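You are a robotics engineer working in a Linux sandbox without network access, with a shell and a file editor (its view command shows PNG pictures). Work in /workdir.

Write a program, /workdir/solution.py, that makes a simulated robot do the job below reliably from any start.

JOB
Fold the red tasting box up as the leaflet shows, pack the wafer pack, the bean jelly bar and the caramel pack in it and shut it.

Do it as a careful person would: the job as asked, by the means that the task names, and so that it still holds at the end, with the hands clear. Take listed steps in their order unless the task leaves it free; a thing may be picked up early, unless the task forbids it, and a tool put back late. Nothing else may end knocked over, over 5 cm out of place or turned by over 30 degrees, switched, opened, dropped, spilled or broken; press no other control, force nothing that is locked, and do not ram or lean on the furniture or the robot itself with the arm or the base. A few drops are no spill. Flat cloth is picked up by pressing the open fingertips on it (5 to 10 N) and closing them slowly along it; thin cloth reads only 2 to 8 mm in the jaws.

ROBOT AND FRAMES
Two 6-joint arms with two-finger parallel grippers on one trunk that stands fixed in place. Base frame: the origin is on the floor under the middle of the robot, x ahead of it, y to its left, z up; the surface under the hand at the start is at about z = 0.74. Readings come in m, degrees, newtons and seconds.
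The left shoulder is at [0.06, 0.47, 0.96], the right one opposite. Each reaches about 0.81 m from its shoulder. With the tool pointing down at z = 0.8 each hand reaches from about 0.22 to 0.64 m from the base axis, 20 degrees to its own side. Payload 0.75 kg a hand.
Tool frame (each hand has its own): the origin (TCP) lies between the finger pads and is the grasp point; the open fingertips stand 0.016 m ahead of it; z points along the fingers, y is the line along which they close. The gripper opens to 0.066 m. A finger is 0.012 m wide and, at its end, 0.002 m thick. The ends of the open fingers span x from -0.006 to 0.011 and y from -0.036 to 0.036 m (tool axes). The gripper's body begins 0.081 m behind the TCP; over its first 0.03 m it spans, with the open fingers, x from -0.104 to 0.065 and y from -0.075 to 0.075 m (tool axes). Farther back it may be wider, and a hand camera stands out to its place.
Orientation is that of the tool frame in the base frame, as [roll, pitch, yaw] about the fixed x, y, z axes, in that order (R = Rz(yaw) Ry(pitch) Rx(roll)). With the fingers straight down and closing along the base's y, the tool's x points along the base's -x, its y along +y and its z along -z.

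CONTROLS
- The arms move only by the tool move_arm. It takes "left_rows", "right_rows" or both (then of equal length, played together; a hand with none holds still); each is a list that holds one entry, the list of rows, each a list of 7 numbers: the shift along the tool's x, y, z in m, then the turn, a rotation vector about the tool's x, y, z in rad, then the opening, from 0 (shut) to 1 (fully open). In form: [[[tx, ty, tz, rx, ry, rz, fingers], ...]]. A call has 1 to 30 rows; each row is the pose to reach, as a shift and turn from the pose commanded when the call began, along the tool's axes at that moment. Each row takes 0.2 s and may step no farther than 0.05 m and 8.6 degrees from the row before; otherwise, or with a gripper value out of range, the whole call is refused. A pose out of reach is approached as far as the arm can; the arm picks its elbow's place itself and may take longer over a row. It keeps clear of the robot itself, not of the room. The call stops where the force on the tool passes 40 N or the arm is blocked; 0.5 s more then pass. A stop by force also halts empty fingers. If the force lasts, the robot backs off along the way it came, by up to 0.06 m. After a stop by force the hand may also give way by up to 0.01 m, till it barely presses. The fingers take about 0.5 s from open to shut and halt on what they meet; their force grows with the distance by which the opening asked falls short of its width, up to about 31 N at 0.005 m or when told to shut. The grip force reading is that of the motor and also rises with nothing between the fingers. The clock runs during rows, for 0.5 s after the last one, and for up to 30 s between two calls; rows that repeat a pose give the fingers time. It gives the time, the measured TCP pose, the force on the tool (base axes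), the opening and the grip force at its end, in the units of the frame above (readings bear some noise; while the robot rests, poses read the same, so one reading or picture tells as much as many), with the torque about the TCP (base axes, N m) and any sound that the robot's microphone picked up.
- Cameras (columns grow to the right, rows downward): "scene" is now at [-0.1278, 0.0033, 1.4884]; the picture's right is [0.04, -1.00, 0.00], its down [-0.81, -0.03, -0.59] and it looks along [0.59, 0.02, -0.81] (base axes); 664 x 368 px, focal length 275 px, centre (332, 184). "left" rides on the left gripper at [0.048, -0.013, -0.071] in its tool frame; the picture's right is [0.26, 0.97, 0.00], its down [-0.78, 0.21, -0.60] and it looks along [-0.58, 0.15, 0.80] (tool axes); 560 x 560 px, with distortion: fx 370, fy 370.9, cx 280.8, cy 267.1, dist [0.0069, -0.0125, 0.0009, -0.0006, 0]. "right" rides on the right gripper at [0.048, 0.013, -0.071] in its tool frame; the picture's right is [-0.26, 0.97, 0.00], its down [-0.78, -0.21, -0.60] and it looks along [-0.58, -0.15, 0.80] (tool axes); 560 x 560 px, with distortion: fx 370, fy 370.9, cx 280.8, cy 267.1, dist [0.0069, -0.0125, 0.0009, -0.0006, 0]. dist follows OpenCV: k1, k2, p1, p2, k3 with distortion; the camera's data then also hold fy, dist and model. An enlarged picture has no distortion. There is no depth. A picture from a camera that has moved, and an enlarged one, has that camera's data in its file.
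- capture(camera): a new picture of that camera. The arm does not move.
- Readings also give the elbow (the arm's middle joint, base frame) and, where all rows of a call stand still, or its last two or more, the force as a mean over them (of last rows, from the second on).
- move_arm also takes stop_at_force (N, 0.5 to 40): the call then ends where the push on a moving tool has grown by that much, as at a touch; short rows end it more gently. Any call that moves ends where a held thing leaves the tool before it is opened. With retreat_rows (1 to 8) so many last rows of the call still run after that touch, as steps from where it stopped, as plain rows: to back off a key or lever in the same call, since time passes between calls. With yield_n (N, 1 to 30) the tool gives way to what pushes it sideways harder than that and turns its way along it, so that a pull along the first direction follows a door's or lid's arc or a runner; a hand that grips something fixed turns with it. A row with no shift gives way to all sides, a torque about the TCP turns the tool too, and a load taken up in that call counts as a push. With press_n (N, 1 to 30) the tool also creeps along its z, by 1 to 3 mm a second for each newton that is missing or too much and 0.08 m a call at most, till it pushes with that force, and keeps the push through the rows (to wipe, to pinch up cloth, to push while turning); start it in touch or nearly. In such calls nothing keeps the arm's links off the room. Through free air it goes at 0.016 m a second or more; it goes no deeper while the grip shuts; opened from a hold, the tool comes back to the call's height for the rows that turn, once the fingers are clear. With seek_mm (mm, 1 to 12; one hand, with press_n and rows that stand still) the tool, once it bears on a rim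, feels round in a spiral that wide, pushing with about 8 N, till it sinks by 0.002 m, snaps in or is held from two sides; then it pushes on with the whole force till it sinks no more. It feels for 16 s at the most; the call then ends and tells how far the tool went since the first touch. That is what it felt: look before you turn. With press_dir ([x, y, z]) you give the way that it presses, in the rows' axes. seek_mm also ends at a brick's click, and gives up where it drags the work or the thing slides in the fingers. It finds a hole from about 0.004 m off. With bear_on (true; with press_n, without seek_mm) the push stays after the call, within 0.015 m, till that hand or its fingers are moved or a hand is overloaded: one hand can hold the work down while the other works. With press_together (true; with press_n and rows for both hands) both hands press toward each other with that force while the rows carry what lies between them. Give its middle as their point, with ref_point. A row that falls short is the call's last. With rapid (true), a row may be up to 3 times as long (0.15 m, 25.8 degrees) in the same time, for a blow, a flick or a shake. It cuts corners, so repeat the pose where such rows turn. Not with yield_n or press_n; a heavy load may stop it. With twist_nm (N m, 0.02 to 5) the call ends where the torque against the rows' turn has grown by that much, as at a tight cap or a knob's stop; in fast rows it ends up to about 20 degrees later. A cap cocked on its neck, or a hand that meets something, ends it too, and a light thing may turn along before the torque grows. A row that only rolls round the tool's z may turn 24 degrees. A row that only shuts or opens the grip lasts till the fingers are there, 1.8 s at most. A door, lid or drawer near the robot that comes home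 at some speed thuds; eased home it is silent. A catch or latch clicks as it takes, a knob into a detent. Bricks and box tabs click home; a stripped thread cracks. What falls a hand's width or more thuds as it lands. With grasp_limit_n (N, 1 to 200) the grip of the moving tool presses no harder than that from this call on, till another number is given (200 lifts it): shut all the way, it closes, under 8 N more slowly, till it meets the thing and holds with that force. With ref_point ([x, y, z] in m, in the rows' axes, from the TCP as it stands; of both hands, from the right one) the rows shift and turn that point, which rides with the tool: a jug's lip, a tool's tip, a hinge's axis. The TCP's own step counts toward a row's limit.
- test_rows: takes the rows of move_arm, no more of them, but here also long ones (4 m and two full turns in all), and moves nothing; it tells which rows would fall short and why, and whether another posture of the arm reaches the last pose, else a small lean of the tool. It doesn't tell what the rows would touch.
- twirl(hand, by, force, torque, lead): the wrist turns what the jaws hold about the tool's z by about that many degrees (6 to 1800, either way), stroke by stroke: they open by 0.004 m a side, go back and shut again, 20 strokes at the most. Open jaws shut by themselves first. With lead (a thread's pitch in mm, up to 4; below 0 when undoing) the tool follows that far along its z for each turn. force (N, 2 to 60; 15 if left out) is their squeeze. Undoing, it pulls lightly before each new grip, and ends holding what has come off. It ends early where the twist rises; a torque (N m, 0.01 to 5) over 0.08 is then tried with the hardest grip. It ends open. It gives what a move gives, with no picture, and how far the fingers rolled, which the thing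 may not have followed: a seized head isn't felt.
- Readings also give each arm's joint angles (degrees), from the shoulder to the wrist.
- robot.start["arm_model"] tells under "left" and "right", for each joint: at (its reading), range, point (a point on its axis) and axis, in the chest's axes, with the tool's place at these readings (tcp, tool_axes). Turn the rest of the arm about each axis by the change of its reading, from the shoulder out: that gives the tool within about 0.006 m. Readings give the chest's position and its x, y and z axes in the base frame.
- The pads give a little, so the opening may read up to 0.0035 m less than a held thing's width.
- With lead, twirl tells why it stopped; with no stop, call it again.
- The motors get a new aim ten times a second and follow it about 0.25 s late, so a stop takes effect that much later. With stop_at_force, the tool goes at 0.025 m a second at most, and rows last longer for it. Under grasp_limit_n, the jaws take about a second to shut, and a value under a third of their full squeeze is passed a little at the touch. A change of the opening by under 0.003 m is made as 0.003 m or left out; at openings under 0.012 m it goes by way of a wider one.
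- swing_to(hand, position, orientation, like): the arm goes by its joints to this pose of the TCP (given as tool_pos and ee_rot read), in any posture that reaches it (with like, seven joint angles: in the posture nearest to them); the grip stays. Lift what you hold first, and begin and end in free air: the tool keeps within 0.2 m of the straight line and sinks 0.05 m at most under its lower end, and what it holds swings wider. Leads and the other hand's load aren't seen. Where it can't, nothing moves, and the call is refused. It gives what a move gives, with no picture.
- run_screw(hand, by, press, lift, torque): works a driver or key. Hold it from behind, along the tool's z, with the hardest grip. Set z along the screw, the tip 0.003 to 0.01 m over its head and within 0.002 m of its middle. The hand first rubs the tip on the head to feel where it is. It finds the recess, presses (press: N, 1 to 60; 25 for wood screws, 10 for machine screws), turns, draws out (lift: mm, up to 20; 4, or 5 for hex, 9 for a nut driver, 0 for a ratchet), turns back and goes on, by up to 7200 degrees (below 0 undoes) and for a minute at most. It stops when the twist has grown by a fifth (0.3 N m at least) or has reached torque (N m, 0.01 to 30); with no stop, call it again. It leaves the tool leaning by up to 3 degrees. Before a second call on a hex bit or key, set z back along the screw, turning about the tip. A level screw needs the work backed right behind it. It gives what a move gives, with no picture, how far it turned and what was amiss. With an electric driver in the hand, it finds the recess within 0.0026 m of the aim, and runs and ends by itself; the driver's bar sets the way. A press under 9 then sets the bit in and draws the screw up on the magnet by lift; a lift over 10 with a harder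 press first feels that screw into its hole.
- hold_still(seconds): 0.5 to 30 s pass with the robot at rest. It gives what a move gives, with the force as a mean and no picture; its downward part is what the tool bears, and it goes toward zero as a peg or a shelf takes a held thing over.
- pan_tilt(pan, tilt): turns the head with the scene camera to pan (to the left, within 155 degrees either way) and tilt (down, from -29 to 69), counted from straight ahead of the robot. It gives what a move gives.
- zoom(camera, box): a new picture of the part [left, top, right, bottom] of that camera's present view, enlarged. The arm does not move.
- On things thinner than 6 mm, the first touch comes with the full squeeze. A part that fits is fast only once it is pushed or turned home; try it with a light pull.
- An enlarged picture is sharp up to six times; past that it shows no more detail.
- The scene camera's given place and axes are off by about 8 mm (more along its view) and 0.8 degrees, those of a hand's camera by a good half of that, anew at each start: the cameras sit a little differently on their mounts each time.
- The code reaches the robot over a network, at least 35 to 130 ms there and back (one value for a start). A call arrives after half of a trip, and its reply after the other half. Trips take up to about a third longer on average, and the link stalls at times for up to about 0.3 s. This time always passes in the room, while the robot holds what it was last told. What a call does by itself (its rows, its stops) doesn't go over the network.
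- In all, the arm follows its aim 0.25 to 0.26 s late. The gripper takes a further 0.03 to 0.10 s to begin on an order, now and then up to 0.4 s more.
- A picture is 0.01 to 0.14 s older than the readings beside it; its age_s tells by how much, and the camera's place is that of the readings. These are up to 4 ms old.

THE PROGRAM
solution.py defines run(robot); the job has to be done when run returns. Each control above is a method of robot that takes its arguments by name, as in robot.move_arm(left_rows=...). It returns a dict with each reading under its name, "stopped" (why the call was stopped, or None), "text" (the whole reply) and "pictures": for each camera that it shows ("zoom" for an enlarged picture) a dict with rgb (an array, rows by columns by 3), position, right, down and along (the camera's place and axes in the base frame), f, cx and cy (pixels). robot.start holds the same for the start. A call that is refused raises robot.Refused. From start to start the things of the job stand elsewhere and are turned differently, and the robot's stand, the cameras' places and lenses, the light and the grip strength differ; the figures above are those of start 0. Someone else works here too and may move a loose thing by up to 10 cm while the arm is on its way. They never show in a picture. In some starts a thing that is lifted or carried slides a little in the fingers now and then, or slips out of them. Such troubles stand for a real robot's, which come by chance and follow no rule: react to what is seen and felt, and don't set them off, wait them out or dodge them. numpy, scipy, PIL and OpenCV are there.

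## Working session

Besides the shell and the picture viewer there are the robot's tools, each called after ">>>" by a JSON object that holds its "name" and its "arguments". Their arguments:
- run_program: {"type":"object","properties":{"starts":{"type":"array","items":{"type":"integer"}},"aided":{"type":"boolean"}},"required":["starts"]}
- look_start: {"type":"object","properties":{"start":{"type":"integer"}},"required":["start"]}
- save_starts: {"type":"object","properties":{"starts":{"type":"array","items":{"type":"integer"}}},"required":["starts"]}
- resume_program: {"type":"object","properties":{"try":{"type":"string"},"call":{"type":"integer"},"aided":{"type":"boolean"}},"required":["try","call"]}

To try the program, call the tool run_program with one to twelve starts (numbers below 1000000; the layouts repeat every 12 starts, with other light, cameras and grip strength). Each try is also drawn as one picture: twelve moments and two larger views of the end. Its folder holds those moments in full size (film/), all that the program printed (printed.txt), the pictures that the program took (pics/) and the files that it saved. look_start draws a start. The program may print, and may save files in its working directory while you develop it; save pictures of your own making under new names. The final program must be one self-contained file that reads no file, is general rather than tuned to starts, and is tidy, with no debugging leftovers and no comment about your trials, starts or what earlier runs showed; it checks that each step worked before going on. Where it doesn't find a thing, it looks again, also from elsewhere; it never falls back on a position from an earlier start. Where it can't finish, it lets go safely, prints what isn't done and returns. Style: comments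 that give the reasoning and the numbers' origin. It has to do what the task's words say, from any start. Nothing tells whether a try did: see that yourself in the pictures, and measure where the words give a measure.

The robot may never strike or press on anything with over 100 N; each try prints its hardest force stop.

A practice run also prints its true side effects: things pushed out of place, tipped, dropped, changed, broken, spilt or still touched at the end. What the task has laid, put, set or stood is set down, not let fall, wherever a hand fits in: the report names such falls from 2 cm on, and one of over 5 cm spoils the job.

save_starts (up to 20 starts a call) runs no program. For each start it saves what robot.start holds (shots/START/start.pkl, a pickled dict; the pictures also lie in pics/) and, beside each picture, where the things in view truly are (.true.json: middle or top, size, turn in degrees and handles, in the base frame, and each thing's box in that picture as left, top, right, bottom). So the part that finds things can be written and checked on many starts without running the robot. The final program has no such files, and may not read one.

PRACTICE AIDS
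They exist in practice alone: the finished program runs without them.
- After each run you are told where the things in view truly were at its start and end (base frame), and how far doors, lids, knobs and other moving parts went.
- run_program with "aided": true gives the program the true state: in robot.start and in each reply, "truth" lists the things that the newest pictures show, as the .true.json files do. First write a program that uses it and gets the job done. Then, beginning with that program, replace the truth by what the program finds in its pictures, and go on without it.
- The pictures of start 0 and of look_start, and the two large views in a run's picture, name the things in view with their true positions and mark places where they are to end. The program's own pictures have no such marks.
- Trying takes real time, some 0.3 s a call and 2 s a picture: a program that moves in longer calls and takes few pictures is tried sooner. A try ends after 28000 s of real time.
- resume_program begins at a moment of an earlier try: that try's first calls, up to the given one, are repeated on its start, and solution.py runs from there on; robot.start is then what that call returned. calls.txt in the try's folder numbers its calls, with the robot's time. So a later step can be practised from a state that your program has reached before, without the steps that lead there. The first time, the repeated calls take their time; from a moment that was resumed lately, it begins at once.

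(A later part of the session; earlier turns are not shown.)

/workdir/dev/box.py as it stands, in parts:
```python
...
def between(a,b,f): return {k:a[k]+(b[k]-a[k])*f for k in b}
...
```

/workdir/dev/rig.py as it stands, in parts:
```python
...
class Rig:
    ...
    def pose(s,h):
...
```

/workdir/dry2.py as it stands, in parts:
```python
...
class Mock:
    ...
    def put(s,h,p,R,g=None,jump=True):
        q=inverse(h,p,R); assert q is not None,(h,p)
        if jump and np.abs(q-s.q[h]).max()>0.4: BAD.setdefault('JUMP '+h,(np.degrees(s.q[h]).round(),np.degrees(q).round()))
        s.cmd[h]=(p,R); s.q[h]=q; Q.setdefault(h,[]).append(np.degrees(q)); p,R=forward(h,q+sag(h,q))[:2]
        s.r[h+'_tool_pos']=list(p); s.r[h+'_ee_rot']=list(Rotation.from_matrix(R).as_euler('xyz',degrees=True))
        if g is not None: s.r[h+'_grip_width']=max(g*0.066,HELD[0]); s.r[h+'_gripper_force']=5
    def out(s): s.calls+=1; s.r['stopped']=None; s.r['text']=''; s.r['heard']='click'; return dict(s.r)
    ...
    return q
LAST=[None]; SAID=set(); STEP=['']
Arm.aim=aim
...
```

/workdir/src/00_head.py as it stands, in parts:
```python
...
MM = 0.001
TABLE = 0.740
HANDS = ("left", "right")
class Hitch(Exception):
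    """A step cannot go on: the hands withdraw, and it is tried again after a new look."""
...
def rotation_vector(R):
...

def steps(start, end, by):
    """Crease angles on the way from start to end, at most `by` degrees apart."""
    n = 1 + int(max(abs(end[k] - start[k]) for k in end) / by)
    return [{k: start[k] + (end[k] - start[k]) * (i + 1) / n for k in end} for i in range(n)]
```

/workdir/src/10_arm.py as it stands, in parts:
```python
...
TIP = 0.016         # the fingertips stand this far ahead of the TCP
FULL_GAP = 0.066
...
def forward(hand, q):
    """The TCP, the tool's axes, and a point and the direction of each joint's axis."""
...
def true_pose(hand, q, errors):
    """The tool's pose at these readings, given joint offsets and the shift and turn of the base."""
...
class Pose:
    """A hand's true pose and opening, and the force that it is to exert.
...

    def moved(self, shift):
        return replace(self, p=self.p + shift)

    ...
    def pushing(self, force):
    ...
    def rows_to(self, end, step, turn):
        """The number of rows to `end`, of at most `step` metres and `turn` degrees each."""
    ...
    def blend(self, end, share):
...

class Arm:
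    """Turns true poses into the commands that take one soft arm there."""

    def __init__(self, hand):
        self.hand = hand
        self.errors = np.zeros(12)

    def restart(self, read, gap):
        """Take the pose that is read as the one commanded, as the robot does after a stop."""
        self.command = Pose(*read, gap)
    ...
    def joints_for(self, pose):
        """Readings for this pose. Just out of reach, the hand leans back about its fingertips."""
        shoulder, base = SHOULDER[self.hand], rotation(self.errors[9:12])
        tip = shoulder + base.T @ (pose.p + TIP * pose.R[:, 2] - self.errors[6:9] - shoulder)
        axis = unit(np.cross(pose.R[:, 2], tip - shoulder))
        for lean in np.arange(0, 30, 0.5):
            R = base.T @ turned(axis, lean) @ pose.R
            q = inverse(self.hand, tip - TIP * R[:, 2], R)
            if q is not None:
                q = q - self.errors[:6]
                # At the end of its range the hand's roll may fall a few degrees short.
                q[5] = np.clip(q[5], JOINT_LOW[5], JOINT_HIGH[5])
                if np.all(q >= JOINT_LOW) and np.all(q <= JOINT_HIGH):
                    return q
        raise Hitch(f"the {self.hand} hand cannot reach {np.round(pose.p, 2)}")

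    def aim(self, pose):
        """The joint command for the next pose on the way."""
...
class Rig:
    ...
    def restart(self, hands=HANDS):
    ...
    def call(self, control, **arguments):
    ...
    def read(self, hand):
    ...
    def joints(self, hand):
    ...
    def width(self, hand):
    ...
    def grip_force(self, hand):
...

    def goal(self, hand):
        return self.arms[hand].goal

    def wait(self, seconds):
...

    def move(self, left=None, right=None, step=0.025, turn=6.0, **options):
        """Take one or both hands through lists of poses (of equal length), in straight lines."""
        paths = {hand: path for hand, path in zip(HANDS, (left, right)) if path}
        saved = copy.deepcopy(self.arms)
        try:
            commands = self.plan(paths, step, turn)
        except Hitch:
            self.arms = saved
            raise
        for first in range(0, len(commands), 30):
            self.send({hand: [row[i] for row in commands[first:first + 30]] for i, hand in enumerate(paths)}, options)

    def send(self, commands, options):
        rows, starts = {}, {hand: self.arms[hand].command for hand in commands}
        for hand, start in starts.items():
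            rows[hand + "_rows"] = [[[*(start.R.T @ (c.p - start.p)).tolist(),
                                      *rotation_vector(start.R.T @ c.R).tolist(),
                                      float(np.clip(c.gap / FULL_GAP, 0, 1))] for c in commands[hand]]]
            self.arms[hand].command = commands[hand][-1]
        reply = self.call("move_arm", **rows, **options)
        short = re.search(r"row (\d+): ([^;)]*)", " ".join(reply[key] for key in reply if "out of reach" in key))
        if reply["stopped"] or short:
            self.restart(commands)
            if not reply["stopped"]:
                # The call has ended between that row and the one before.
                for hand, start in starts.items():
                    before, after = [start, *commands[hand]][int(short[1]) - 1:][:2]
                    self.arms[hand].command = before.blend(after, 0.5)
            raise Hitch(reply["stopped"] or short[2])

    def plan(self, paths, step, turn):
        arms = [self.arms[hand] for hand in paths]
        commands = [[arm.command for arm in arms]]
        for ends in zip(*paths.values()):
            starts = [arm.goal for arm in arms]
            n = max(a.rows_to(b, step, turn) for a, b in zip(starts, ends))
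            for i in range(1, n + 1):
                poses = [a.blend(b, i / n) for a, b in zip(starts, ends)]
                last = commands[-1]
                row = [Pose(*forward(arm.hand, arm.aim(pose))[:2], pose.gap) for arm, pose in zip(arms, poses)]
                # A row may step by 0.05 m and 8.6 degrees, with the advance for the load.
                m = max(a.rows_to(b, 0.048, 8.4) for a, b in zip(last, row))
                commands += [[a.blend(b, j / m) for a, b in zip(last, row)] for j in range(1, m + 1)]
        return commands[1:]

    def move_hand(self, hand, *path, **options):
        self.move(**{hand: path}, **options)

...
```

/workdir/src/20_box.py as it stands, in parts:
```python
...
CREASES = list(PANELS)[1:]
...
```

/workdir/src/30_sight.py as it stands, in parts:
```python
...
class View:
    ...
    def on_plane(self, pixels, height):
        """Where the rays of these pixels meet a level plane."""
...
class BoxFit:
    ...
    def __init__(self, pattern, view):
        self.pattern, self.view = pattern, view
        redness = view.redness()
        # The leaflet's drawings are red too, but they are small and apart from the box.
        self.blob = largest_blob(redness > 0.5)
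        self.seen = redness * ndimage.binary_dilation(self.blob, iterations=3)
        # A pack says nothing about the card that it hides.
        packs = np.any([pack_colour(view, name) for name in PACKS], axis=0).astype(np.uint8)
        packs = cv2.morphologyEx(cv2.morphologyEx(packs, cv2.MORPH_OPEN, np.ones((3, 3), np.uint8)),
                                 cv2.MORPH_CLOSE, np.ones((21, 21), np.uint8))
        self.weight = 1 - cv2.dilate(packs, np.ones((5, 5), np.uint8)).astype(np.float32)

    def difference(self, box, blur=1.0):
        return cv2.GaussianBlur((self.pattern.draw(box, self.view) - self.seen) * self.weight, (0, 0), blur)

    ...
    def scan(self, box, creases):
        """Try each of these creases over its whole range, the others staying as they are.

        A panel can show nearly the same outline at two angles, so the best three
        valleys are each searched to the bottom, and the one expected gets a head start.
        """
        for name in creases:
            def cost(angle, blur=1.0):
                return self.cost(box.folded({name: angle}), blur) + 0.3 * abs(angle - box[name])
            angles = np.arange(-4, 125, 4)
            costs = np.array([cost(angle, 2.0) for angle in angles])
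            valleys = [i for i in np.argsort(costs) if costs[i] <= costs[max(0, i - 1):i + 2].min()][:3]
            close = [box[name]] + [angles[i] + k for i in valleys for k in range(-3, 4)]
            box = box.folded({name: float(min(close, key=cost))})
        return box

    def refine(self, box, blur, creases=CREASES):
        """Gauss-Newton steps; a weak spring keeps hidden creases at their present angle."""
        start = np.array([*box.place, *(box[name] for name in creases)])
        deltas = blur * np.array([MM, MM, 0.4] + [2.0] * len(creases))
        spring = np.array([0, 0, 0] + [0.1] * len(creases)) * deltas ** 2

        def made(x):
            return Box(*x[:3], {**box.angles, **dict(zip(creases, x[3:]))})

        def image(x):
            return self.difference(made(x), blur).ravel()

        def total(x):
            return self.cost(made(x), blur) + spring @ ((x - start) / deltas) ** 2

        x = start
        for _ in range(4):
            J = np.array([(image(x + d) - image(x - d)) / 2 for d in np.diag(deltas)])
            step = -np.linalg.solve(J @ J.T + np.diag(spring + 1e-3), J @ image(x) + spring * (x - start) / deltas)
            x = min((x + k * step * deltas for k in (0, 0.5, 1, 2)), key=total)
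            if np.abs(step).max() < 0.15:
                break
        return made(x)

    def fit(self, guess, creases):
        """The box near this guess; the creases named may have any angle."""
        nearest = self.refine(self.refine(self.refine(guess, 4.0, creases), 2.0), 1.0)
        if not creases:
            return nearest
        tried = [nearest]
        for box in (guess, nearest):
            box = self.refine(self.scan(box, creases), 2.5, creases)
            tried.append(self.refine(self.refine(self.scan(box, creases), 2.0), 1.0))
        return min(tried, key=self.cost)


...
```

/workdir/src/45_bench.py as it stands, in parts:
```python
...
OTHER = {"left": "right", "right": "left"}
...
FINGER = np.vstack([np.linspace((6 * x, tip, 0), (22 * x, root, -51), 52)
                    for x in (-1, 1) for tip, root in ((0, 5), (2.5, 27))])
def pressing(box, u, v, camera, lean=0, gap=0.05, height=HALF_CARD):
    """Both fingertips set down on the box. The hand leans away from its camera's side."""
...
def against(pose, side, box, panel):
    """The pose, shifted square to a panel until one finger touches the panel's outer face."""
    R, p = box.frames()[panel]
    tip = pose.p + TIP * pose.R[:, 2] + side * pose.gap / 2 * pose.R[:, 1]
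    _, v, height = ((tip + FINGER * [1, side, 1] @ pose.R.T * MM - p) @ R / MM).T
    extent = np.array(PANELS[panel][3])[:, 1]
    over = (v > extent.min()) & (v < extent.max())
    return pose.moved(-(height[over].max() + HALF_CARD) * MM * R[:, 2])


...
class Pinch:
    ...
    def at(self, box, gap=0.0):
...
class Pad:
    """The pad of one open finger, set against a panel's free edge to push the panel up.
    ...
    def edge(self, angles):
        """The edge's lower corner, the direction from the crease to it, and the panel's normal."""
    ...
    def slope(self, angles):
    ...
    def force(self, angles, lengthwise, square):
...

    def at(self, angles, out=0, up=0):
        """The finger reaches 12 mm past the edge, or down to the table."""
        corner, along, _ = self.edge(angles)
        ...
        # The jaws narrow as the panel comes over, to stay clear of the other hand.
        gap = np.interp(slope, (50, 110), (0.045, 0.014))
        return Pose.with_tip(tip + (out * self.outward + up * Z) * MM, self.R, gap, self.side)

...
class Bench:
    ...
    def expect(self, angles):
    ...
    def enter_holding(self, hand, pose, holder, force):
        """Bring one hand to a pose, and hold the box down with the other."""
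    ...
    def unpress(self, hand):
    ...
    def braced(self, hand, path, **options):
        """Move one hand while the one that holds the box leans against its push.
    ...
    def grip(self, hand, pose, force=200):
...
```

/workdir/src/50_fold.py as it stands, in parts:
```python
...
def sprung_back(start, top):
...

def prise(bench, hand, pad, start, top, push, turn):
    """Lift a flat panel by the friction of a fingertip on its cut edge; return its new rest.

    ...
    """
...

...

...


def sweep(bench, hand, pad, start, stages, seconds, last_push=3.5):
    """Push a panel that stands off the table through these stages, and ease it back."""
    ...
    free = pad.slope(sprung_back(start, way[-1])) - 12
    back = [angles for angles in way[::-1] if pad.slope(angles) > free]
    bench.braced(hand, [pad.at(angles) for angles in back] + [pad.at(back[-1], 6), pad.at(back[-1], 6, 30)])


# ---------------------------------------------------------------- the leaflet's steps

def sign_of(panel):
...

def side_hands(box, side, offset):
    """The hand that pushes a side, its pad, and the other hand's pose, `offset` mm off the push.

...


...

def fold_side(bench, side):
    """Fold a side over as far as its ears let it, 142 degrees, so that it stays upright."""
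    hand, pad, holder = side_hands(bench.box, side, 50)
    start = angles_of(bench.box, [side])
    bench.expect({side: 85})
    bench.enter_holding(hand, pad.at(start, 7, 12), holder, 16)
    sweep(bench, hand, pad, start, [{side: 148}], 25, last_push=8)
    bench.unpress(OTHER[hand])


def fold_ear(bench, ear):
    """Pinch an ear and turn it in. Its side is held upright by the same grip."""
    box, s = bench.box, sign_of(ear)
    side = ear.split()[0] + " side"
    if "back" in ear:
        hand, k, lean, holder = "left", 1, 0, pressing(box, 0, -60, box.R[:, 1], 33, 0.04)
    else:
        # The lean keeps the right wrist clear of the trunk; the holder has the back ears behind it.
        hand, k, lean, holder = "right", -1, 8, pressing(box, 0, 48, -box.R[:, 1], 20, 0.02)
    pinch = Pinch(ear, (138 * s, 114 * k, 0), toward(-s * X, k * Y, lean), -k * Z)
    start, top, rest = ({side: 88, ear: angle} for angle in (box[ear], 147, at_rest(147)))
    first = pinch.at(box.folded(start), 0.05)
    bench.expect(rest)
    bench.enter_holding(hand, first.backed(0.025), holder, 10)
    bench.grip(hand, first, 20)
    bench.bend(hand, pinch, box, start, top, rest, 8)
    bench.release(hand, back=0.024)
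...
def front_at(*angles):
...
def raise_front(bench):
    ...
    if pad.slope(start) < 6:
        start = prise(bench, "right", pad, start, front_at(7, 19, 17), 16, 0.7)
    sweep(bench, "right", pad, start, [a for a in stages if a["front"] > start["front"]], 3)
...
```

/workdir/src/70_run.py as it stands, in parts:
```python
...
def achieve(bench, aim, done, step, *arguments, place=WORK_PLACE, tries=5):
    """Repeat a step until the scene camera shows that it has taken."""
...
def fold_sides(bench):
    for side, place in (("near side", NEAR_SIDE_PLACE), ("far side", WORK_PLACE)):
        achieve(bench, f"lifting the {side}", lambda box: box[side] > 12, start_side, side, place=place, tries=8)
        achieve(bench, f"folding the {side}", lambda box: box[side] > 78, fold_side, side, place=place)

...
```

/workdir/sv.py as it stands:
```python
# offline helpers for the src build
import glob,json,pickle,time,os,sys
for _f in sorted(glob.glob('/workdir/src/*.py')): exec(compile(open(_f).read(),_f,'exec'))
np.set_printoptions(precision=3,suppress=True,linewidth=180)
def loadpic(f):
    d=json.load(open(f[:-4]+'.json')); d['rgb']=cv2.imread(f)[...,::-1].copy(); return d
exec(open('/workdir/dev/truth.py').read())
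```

```bash
cd /workdir && python3 - <<'E'
p='src/50_fold.py'; s=open(p).read()
a=s.index('def prise('); b=s.index('def sweep(')
s=s[:a]+'''def prise(bench, hand, pad, start, top, turn):
    """Lift a flat panel by the friction of a fingertip on its cut edge; return its new rest.

    No fingertip gets under card that lies flat. The crease resists with 3 to 5 N at the
    edge, which takes a push of some 16 N along the panel, and even so the tip slips off
    at 25 to 30 degrees. The set that remains is enough for a deeper seat the next time.
    """
    rig, seat, inward = bench.rig, pad.at(start), -pad.outward
    push, square, share = 16, 3, 0
    bench.braced(hand, [pad.at(start, 4, 3), pad.at(start, 3).pushing(-5 * Z)]
                 + [seat.pushing(part * push * inward - 4 * Z) for part in (0.2, 0.6, 1)], step=0.01)
    low, rise = rig.pose(hand).tip(pad.side)[2], (pad.edge(top)[0] - pad.edge(start)[0])[2]

    def carried(angles, lengthwise, square):
        risen = pad.slope(angles) - pad.slope(start)
        return pad.carried(start, angles, turn * min(30, risen)).pushing(pad.force(angles, lengthwise, square))

    # Under this push the panel buckles about as readily as the arm gives way, so the height
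    # has to be felt for. The gripper's motor reads half of the push.
    for _ in range(10):
        push = min(20, push + 2 * (rig.grip_force(hand) < 6.5))
        bench.braced(hand, [carried(between(start, top, share + lead), push, square) for lead in (0.2, 0.35)], turn=8)
        before, share = share, (rig.pose(hand).tip(pad.side)[2] - low) / rise
        if share > 0.85 or rig.grip_force(hand) < 2:
            break
        square += share - before < 0.15
    held = rig.grip_force(hand) > 2
    reached = between(start, top, np.clip(share if held else before, 0, 1.2))
    rig.wait(4)
    rest = sprung_back(start, reached)
    way = steps(reached, rest, 7)
    pushes = held * np.linspace(0.7 * push, 2, len(way))
    eased = [carried(angles, lengthwise, 0) for angles, lengthwise in zip(way, pushes)]
    bench.braced(hand, eased + [eased[-1].moved(-0.008 * inward).pushing(0), pad.at(rest, 8, 4)], turn=8)
    return rest


'''+s[b:]
a=s.index('    back = [angles for angles in way[::-1]'); b=s.index('# ---------------------------------------------------------------- the leaflet')
s=s[:a]+'''    back = [angles for angles in way[::-1] if pad.slope(angles) > free]
    bench.braced(hand, [pad.at(angles) for angles in back] + [pad.at(back[-1], 6), pad.at(back[-1], 6, 30)])


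'''+s[b:]
a=s.index('def side_hands('); b=s.index('def fold_ear(')
s=s[:a]+'''def fold_side(bench, side):
    """Take a side up in three strokes: off the table, halfway, and as far as its ears let it.

    In one long stroke the edge would ride up the pad, till the finger pushed the wall's foot.
    """
    box, s = bench.box, sign_of(side)
    start = {side: max(0, box[side])}
    # The hands lean apart, each toward its own shoulder. The holder is as near to the
    # line of the push as they allow, since a hard push turns a box that is held beside it.
    hand, v, camera, offset = ("left", 40, -box.R[:, 1], 32) if s > 0 else ("right", 0, box.R[:, 1], 25)
    pad = Pad(box, side, (140.8 * s, v), s * X, camera, 15)
    holder = pressing(box, -35 * s, v - s * (offset if box[side] < 20 else 50), -camera, 33, 0.04)
    bench.enter_holding(hand, pad.at(start, 7, 12), holder, 19 if box[side] < 20 else 16)
    if box[side] < 3.5:
        bench.expect({side: 6})
        prise(bench, hand, pad, start, {side: 24}, 0.5)
    elif box[side] < 20:
        bench.expect({side: 33})
        sweep(bench, hand, pad, start, [{side: 70}], 3)
    else:
        bench.expect({side: 86, side.replace("side", "back ear"): -10, side.replace("side", "front ear"): -10})
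        sweep(bench, hand, pad, start, [{side: 148}], 25, last_push=8)
    bench.unpress(OTHER[hand])


'''+s[b:]
s=s.replace('front_at(7, 19, 17), 16, 0.7)','front_at(7, 19, 17), 0.7)')
open(p,'w').write(s)

p='src/70_run.py'; s=open(p).read()
s=s.replace('''        achieve(bench, f"lifting the {side}", lambda box: box[side] > 12, start_side, side, place=place, tries=8)
        achieve(bench, f"folding the {side}", lambda box: box[side] > 78, fold_side, side, place=place)''','''        achieve(bench, f"folding the {side}", lambda box: box[side] > 80, fold_side, side, place=place, tries=12)''')
open(p,'w').write(s)

p='src/00_head.py'; s=open(p).read()
s=s.replace('''def steps(start, end, by):
    """Crease angles on the way from start to end, at most `by` degrees apart."""
    n = 1 + int(max(abs(end[k] - start[k]) for k in end) / by)
    return [{k: start[k] + (end[k] - start[k]) * (i + 1) / n for k in end} for i in range(n)]''','''def between(start, end, share):
    return {crease: start[crease] + share * (end[crease] - start[crease]) for crease in end}


def steps(start, end, by):
    """Crease angles on the way from start to end, at most `by` degrees apart."""
    n = 1 + int(max(abs(end[crease] - start[crease]) for crease in end) / by)
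    return [between(start, end, i / n) for i in range(1, n + 1)]''')
open(p,'w').write(s)

p='src/10_arm.py'; s=open(p).read()
s=s.replace('''    def moved(self, shift):''','''    def tip(self, side=0):
        return self.p + TIP * self.R[:, 2] + side * self.gap / 2 * self.R[:, 1]

    def moved(self, shift):''')
s=s.replace('''    def goal(self, hand):
''','''    def pose(self, hand):
        """Where the hand has truly got to."""
        return Pose(*true_pose(hand, self.joints(hand), self.arms[hand].errors), self.width(hand))

    def goal(self, hand):
''')
s=s.replace("(pose.p + TIP * pose.R[:, 2] - self.errors[6:9] - shoulder)","(pose.tip() - self.errors[6:9] - shoulder)")
a=s.index('        for first in range(0, len(commands), 30):'); b=s.index('    def plan(self')
s=s[:a]+'''        while commands:
            commands = commands[self.send(list(paths), commands[:30], options):]

    def send(self, hands, commands, options):
        """Play rows of commands; return how many of them are done."""
        rows, starts = {}, [self.arms[hand].command for hand in hands]
        for hand, start, column in zip(hands, starts, zip(*commands)):
            rows[hand + "_rows"] = [[[*(start.R.T @ (c.p - start.p)).tolist(),
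                                      *rotation_vector(start.R.T @ c.R).tolist(),
                                      float(np.clip(c.gap / FULL_GAP, 0, 1))] for c in column]]
            self.arms[hand].command = column[-1]
        reply = self.call("move_arm", **rows, **options)
        short = re.search(r"row (\\d+): ([^;)]*)", " ".join(reply[key] for key in reply if "out of reach" in key))
        if reply["stopped"] or short:
            self.restart(hands)
            if not reply["stopped"]:
                # The call has ended between that row and the one before.
                for hand, before, after in zip(hands, *[starts, *commands][int(short[1]) - 1:][:2]):
                    self.arms[hand].command = before.blend(after, 0.5)
            raise Hitch(reply["stopped"] or short[2])
        return len(commands)

'''+s[b:]
open(p,'w').write(s)

p='src/45_bench.py'; s=open(p).read()
s=s.replace('''    tip = pose.p + TIP * pose.R[:, 2] + side * pose.gap / 2 * pose.R[:, 1]
    _, v, height = ((tip + FINGER''','''    _, v, height = ((pose.tip(side) + FINGER''')
open(p,'w').write(s)

p='src/30_sight.py'; s=open(p).read()
s=s.replace('''        self.weight = 1 - cv2.dilate(packs, np.ones((5, 5), np.uint8)).astype(np.float32)
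''','''        self.weight = 1 - cv2.dilate(packs, np.ones((5, 5), np.uint8)).astype(np.float32)
        # Nor does the robot's own trunk, which hides the table up to 0.22 m ahead.
        self.weight *= view.on_plane(np.indices(packs.shape).T.swapaxes(0, 1)[..., ::-1], TABLE)[..., 0] > 0.226
''')
s=s.replace("def refine(self, box, blur, creases=CREASES):","def refine(self, box, blur, creases):")
s=s.replace('''        """The box near this guess; the creases named may have any angle."""
        nearest = self.refine(self.refine(self.refine(guess, 4.0, creases), 2.0), 1.0)
        if not creases:
            return nearest
''','''        """The box near this guess. The creases named may have any angle; other flat ones stay flat."""
        free = [name for name in CREASES if name in creases or guess[name] != 0]

        def polished(box):
            return self.refine(self.refine(box, 2.0, free), 1.0, free)

        nearest = polished(self.refine(guess, 4.0, creases))
        if not creases:
            return nearest
''')
s=s.replace("tried.append(self.refine(self.refine(self.scan(box, creases), 2.0), 1.0))","tried.append(polished(self.scan(box, creases)))")
s=s.replace("angles = np.arange(-4, 125, 4)",'angles = np.arange(-32 if "ear" in name[-3:] else -4, 125, 4)')
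open(p,'w').write(s)
E
grep -n "stopped" runs/053_start0/log.txt | cut -c60-
```

```text
.3 g0.5 F5 | 442,19,2.7 N=100 stopped: stopped in row 4 (right hand): the held thing left the tool; the commanded pose is now the measured one
```

```bash
cd /workdir && python3 - <<'E'
p='src/10_arm.py'; s=open(p).read()
a=s.index('    def move(self, left'); b=s.index('    def move_hand(')
s=s[:a]+'''    def move(self, left=None, right=None, step=0.025, turn=6.0, **options):
        """Take one or both hands through lists of poses (of equal length), in straight lines."""
        paths = {hand: path for hand, path in zip(HANDS, (left, right)) if path}
        saved = copy.deepcopy(self.arms)
        try:
            commands = self.plan(paths, step, turn)
        except Hitch:
            self.arms = saved
            raise
        while commands:
            # A row may step by 0.05 m and 8.6 degrees, with the advance for the load.
            commands = in_rows([self.arms[hand].command for hand in paths], commands, 0.048, 8.4)
            commands = commands[self.send(list(paths), commands[:30], options):]

    def plan(self, paths, step, turn):
        arms = [self.arms[hand] for hand in paths]
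        return [[Pose(*forward(arm.hand, arm.aim(pose))[:2], pose.gap) for arm, pose in zip(arms, poses)]
                for poses in in_rows([arm.goal for arm in arms], zip(*paths.values()), step, turn)]

    def send(self, hands, commands, options):
        """Play rows of commands; return how many of them are done."""
        rows, starts = {}, [self.arms[hand].command for hand in hands]
        for hand, start, column in zip(hands, starts, zip(*commands)):
            rows[hand + "_rows"] = [[[*(start.R.T @ (c.p - start.p)).tolist(),
                                      *rotation_vector(start.R.T @ c.R).tolist(),
                                      float(np.clip(c.gap / FULL_GAP, 0, 1))] for c in column]]
            self.arms[hand].command = column[-1]
        reply = self.call("move_arm", **rows, **options)
        lost = re.search(r"row (\\d+) \\((\\w+) hand\\): the held thing left", reply["stopped"] or "")
        if lost and self.goal(lost[2]).gap > 0:
            # An open finger's load has ended, which the robot took for a lost grip.
            for hand in hands:
                self.arms[hand].command = Pose(*self.read(hand), self.width(hand))
            return int(lost[1]) - 1
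        if reply["stopped"]:
            self.restart(hands)
            raise Hitch(reply["stopped"])
        short = re.search(r"row (\\d+): ([^;)]*)", " ".join(reply[key] for key in reply if "out of reach" in key))
        if short:
            # The call has ended between that row and the one before.
            self.restart(hands)
            for hand, before, after in zip(hands, *[starts, *commands][int(short[1]) - 1:][:2]):
                self.arms[hand].command = before.blend(after, 0.5)
            raise Hitch(short[2])
        return len(commands)

'''+s[b:]
s=s.replace('''class Arm:
''','''def in_rows(starts, stations, step, turn):
    """Even rows of poses, one for each hand, that lead through all the stations."""
    rows = []
    for ends in stations:
        n = max(a.rows_to(b, step, turn) for a, b in zip(starts, ends))
        rows += [[a.blend(b, i / n) for a, b in zip(starts, ends)] for i in range(1, n + 1)]
        starts = ends
    return rows


class Arm:
''')
open(p,'w').write(s)
p='src/45_bench.py'; s=open(p).read()
s=s.replace("def at(self, angles, out=0, up=0):","def at(self, angles, out=0, up=0, wider=0):").replace("(0.045, 0.014))\n","(0.045, 0.014)) + wider * MM\n")
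open(p,'w').write(s)
p='src/50_fold.py'; s=open(p).read()
s=s.replace('''    bench.braced(hand, [pad.at(angles) for angles in back] + [pad.at(back[-1], 6), pad.at(back[-1], 6, 30)])''','''    # The jaws open a little, or the robot would take the load's end for a lost grip.
    bench.braced(hand, [pad.at(angles, wider=4) for angles in back] + [pad.at(back[-1], 6, up, 4) for up in (0, 30)])''')
open(p,'w').write(s)
s=open('dry2.py').read()
s=s.replace("if g is not None: s.r[h+'_grip_width']=max(g*0.066,HELD[0]); s.r[h+'_gripper_force']=5","if g is not None: s.r[h+'_grip_width']=max(g*0.066,HELD[0]); s.r[h+'_gripper_force']=7")
s=s.replace("LAST=[None];","Rig.pose=lambda r,h: r.goal(h).moved(-0.003*Z)\nLAST=[None];")
open('dry2.py','w').write(s)
E
./mk2 stages=0-1 && python3 dry2.py 5 | head -12
```

```text
1783 lines
fold_side far side {'CMD': 7} 
fold_ear near back ear {'CMDplate': 18, 'hands': 11} lJ6=-162
fold_ear near front ear {'CMDplate': 17} rJ6=166
overbend_wing near wing {'CMDplate': 12} 
raise_back {'JUMP left': (array([-35.,  10., 139., -74.,  28., 122.]), array([-39.,   8., 136., -54.,  26.,  98.]))} lJ5=117 lJ6=169
The box is folded, packed and shut.
calls 330 rows 1661
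```

```bash
cd /workdir && ./mk2
```

```text
1782 lines
```

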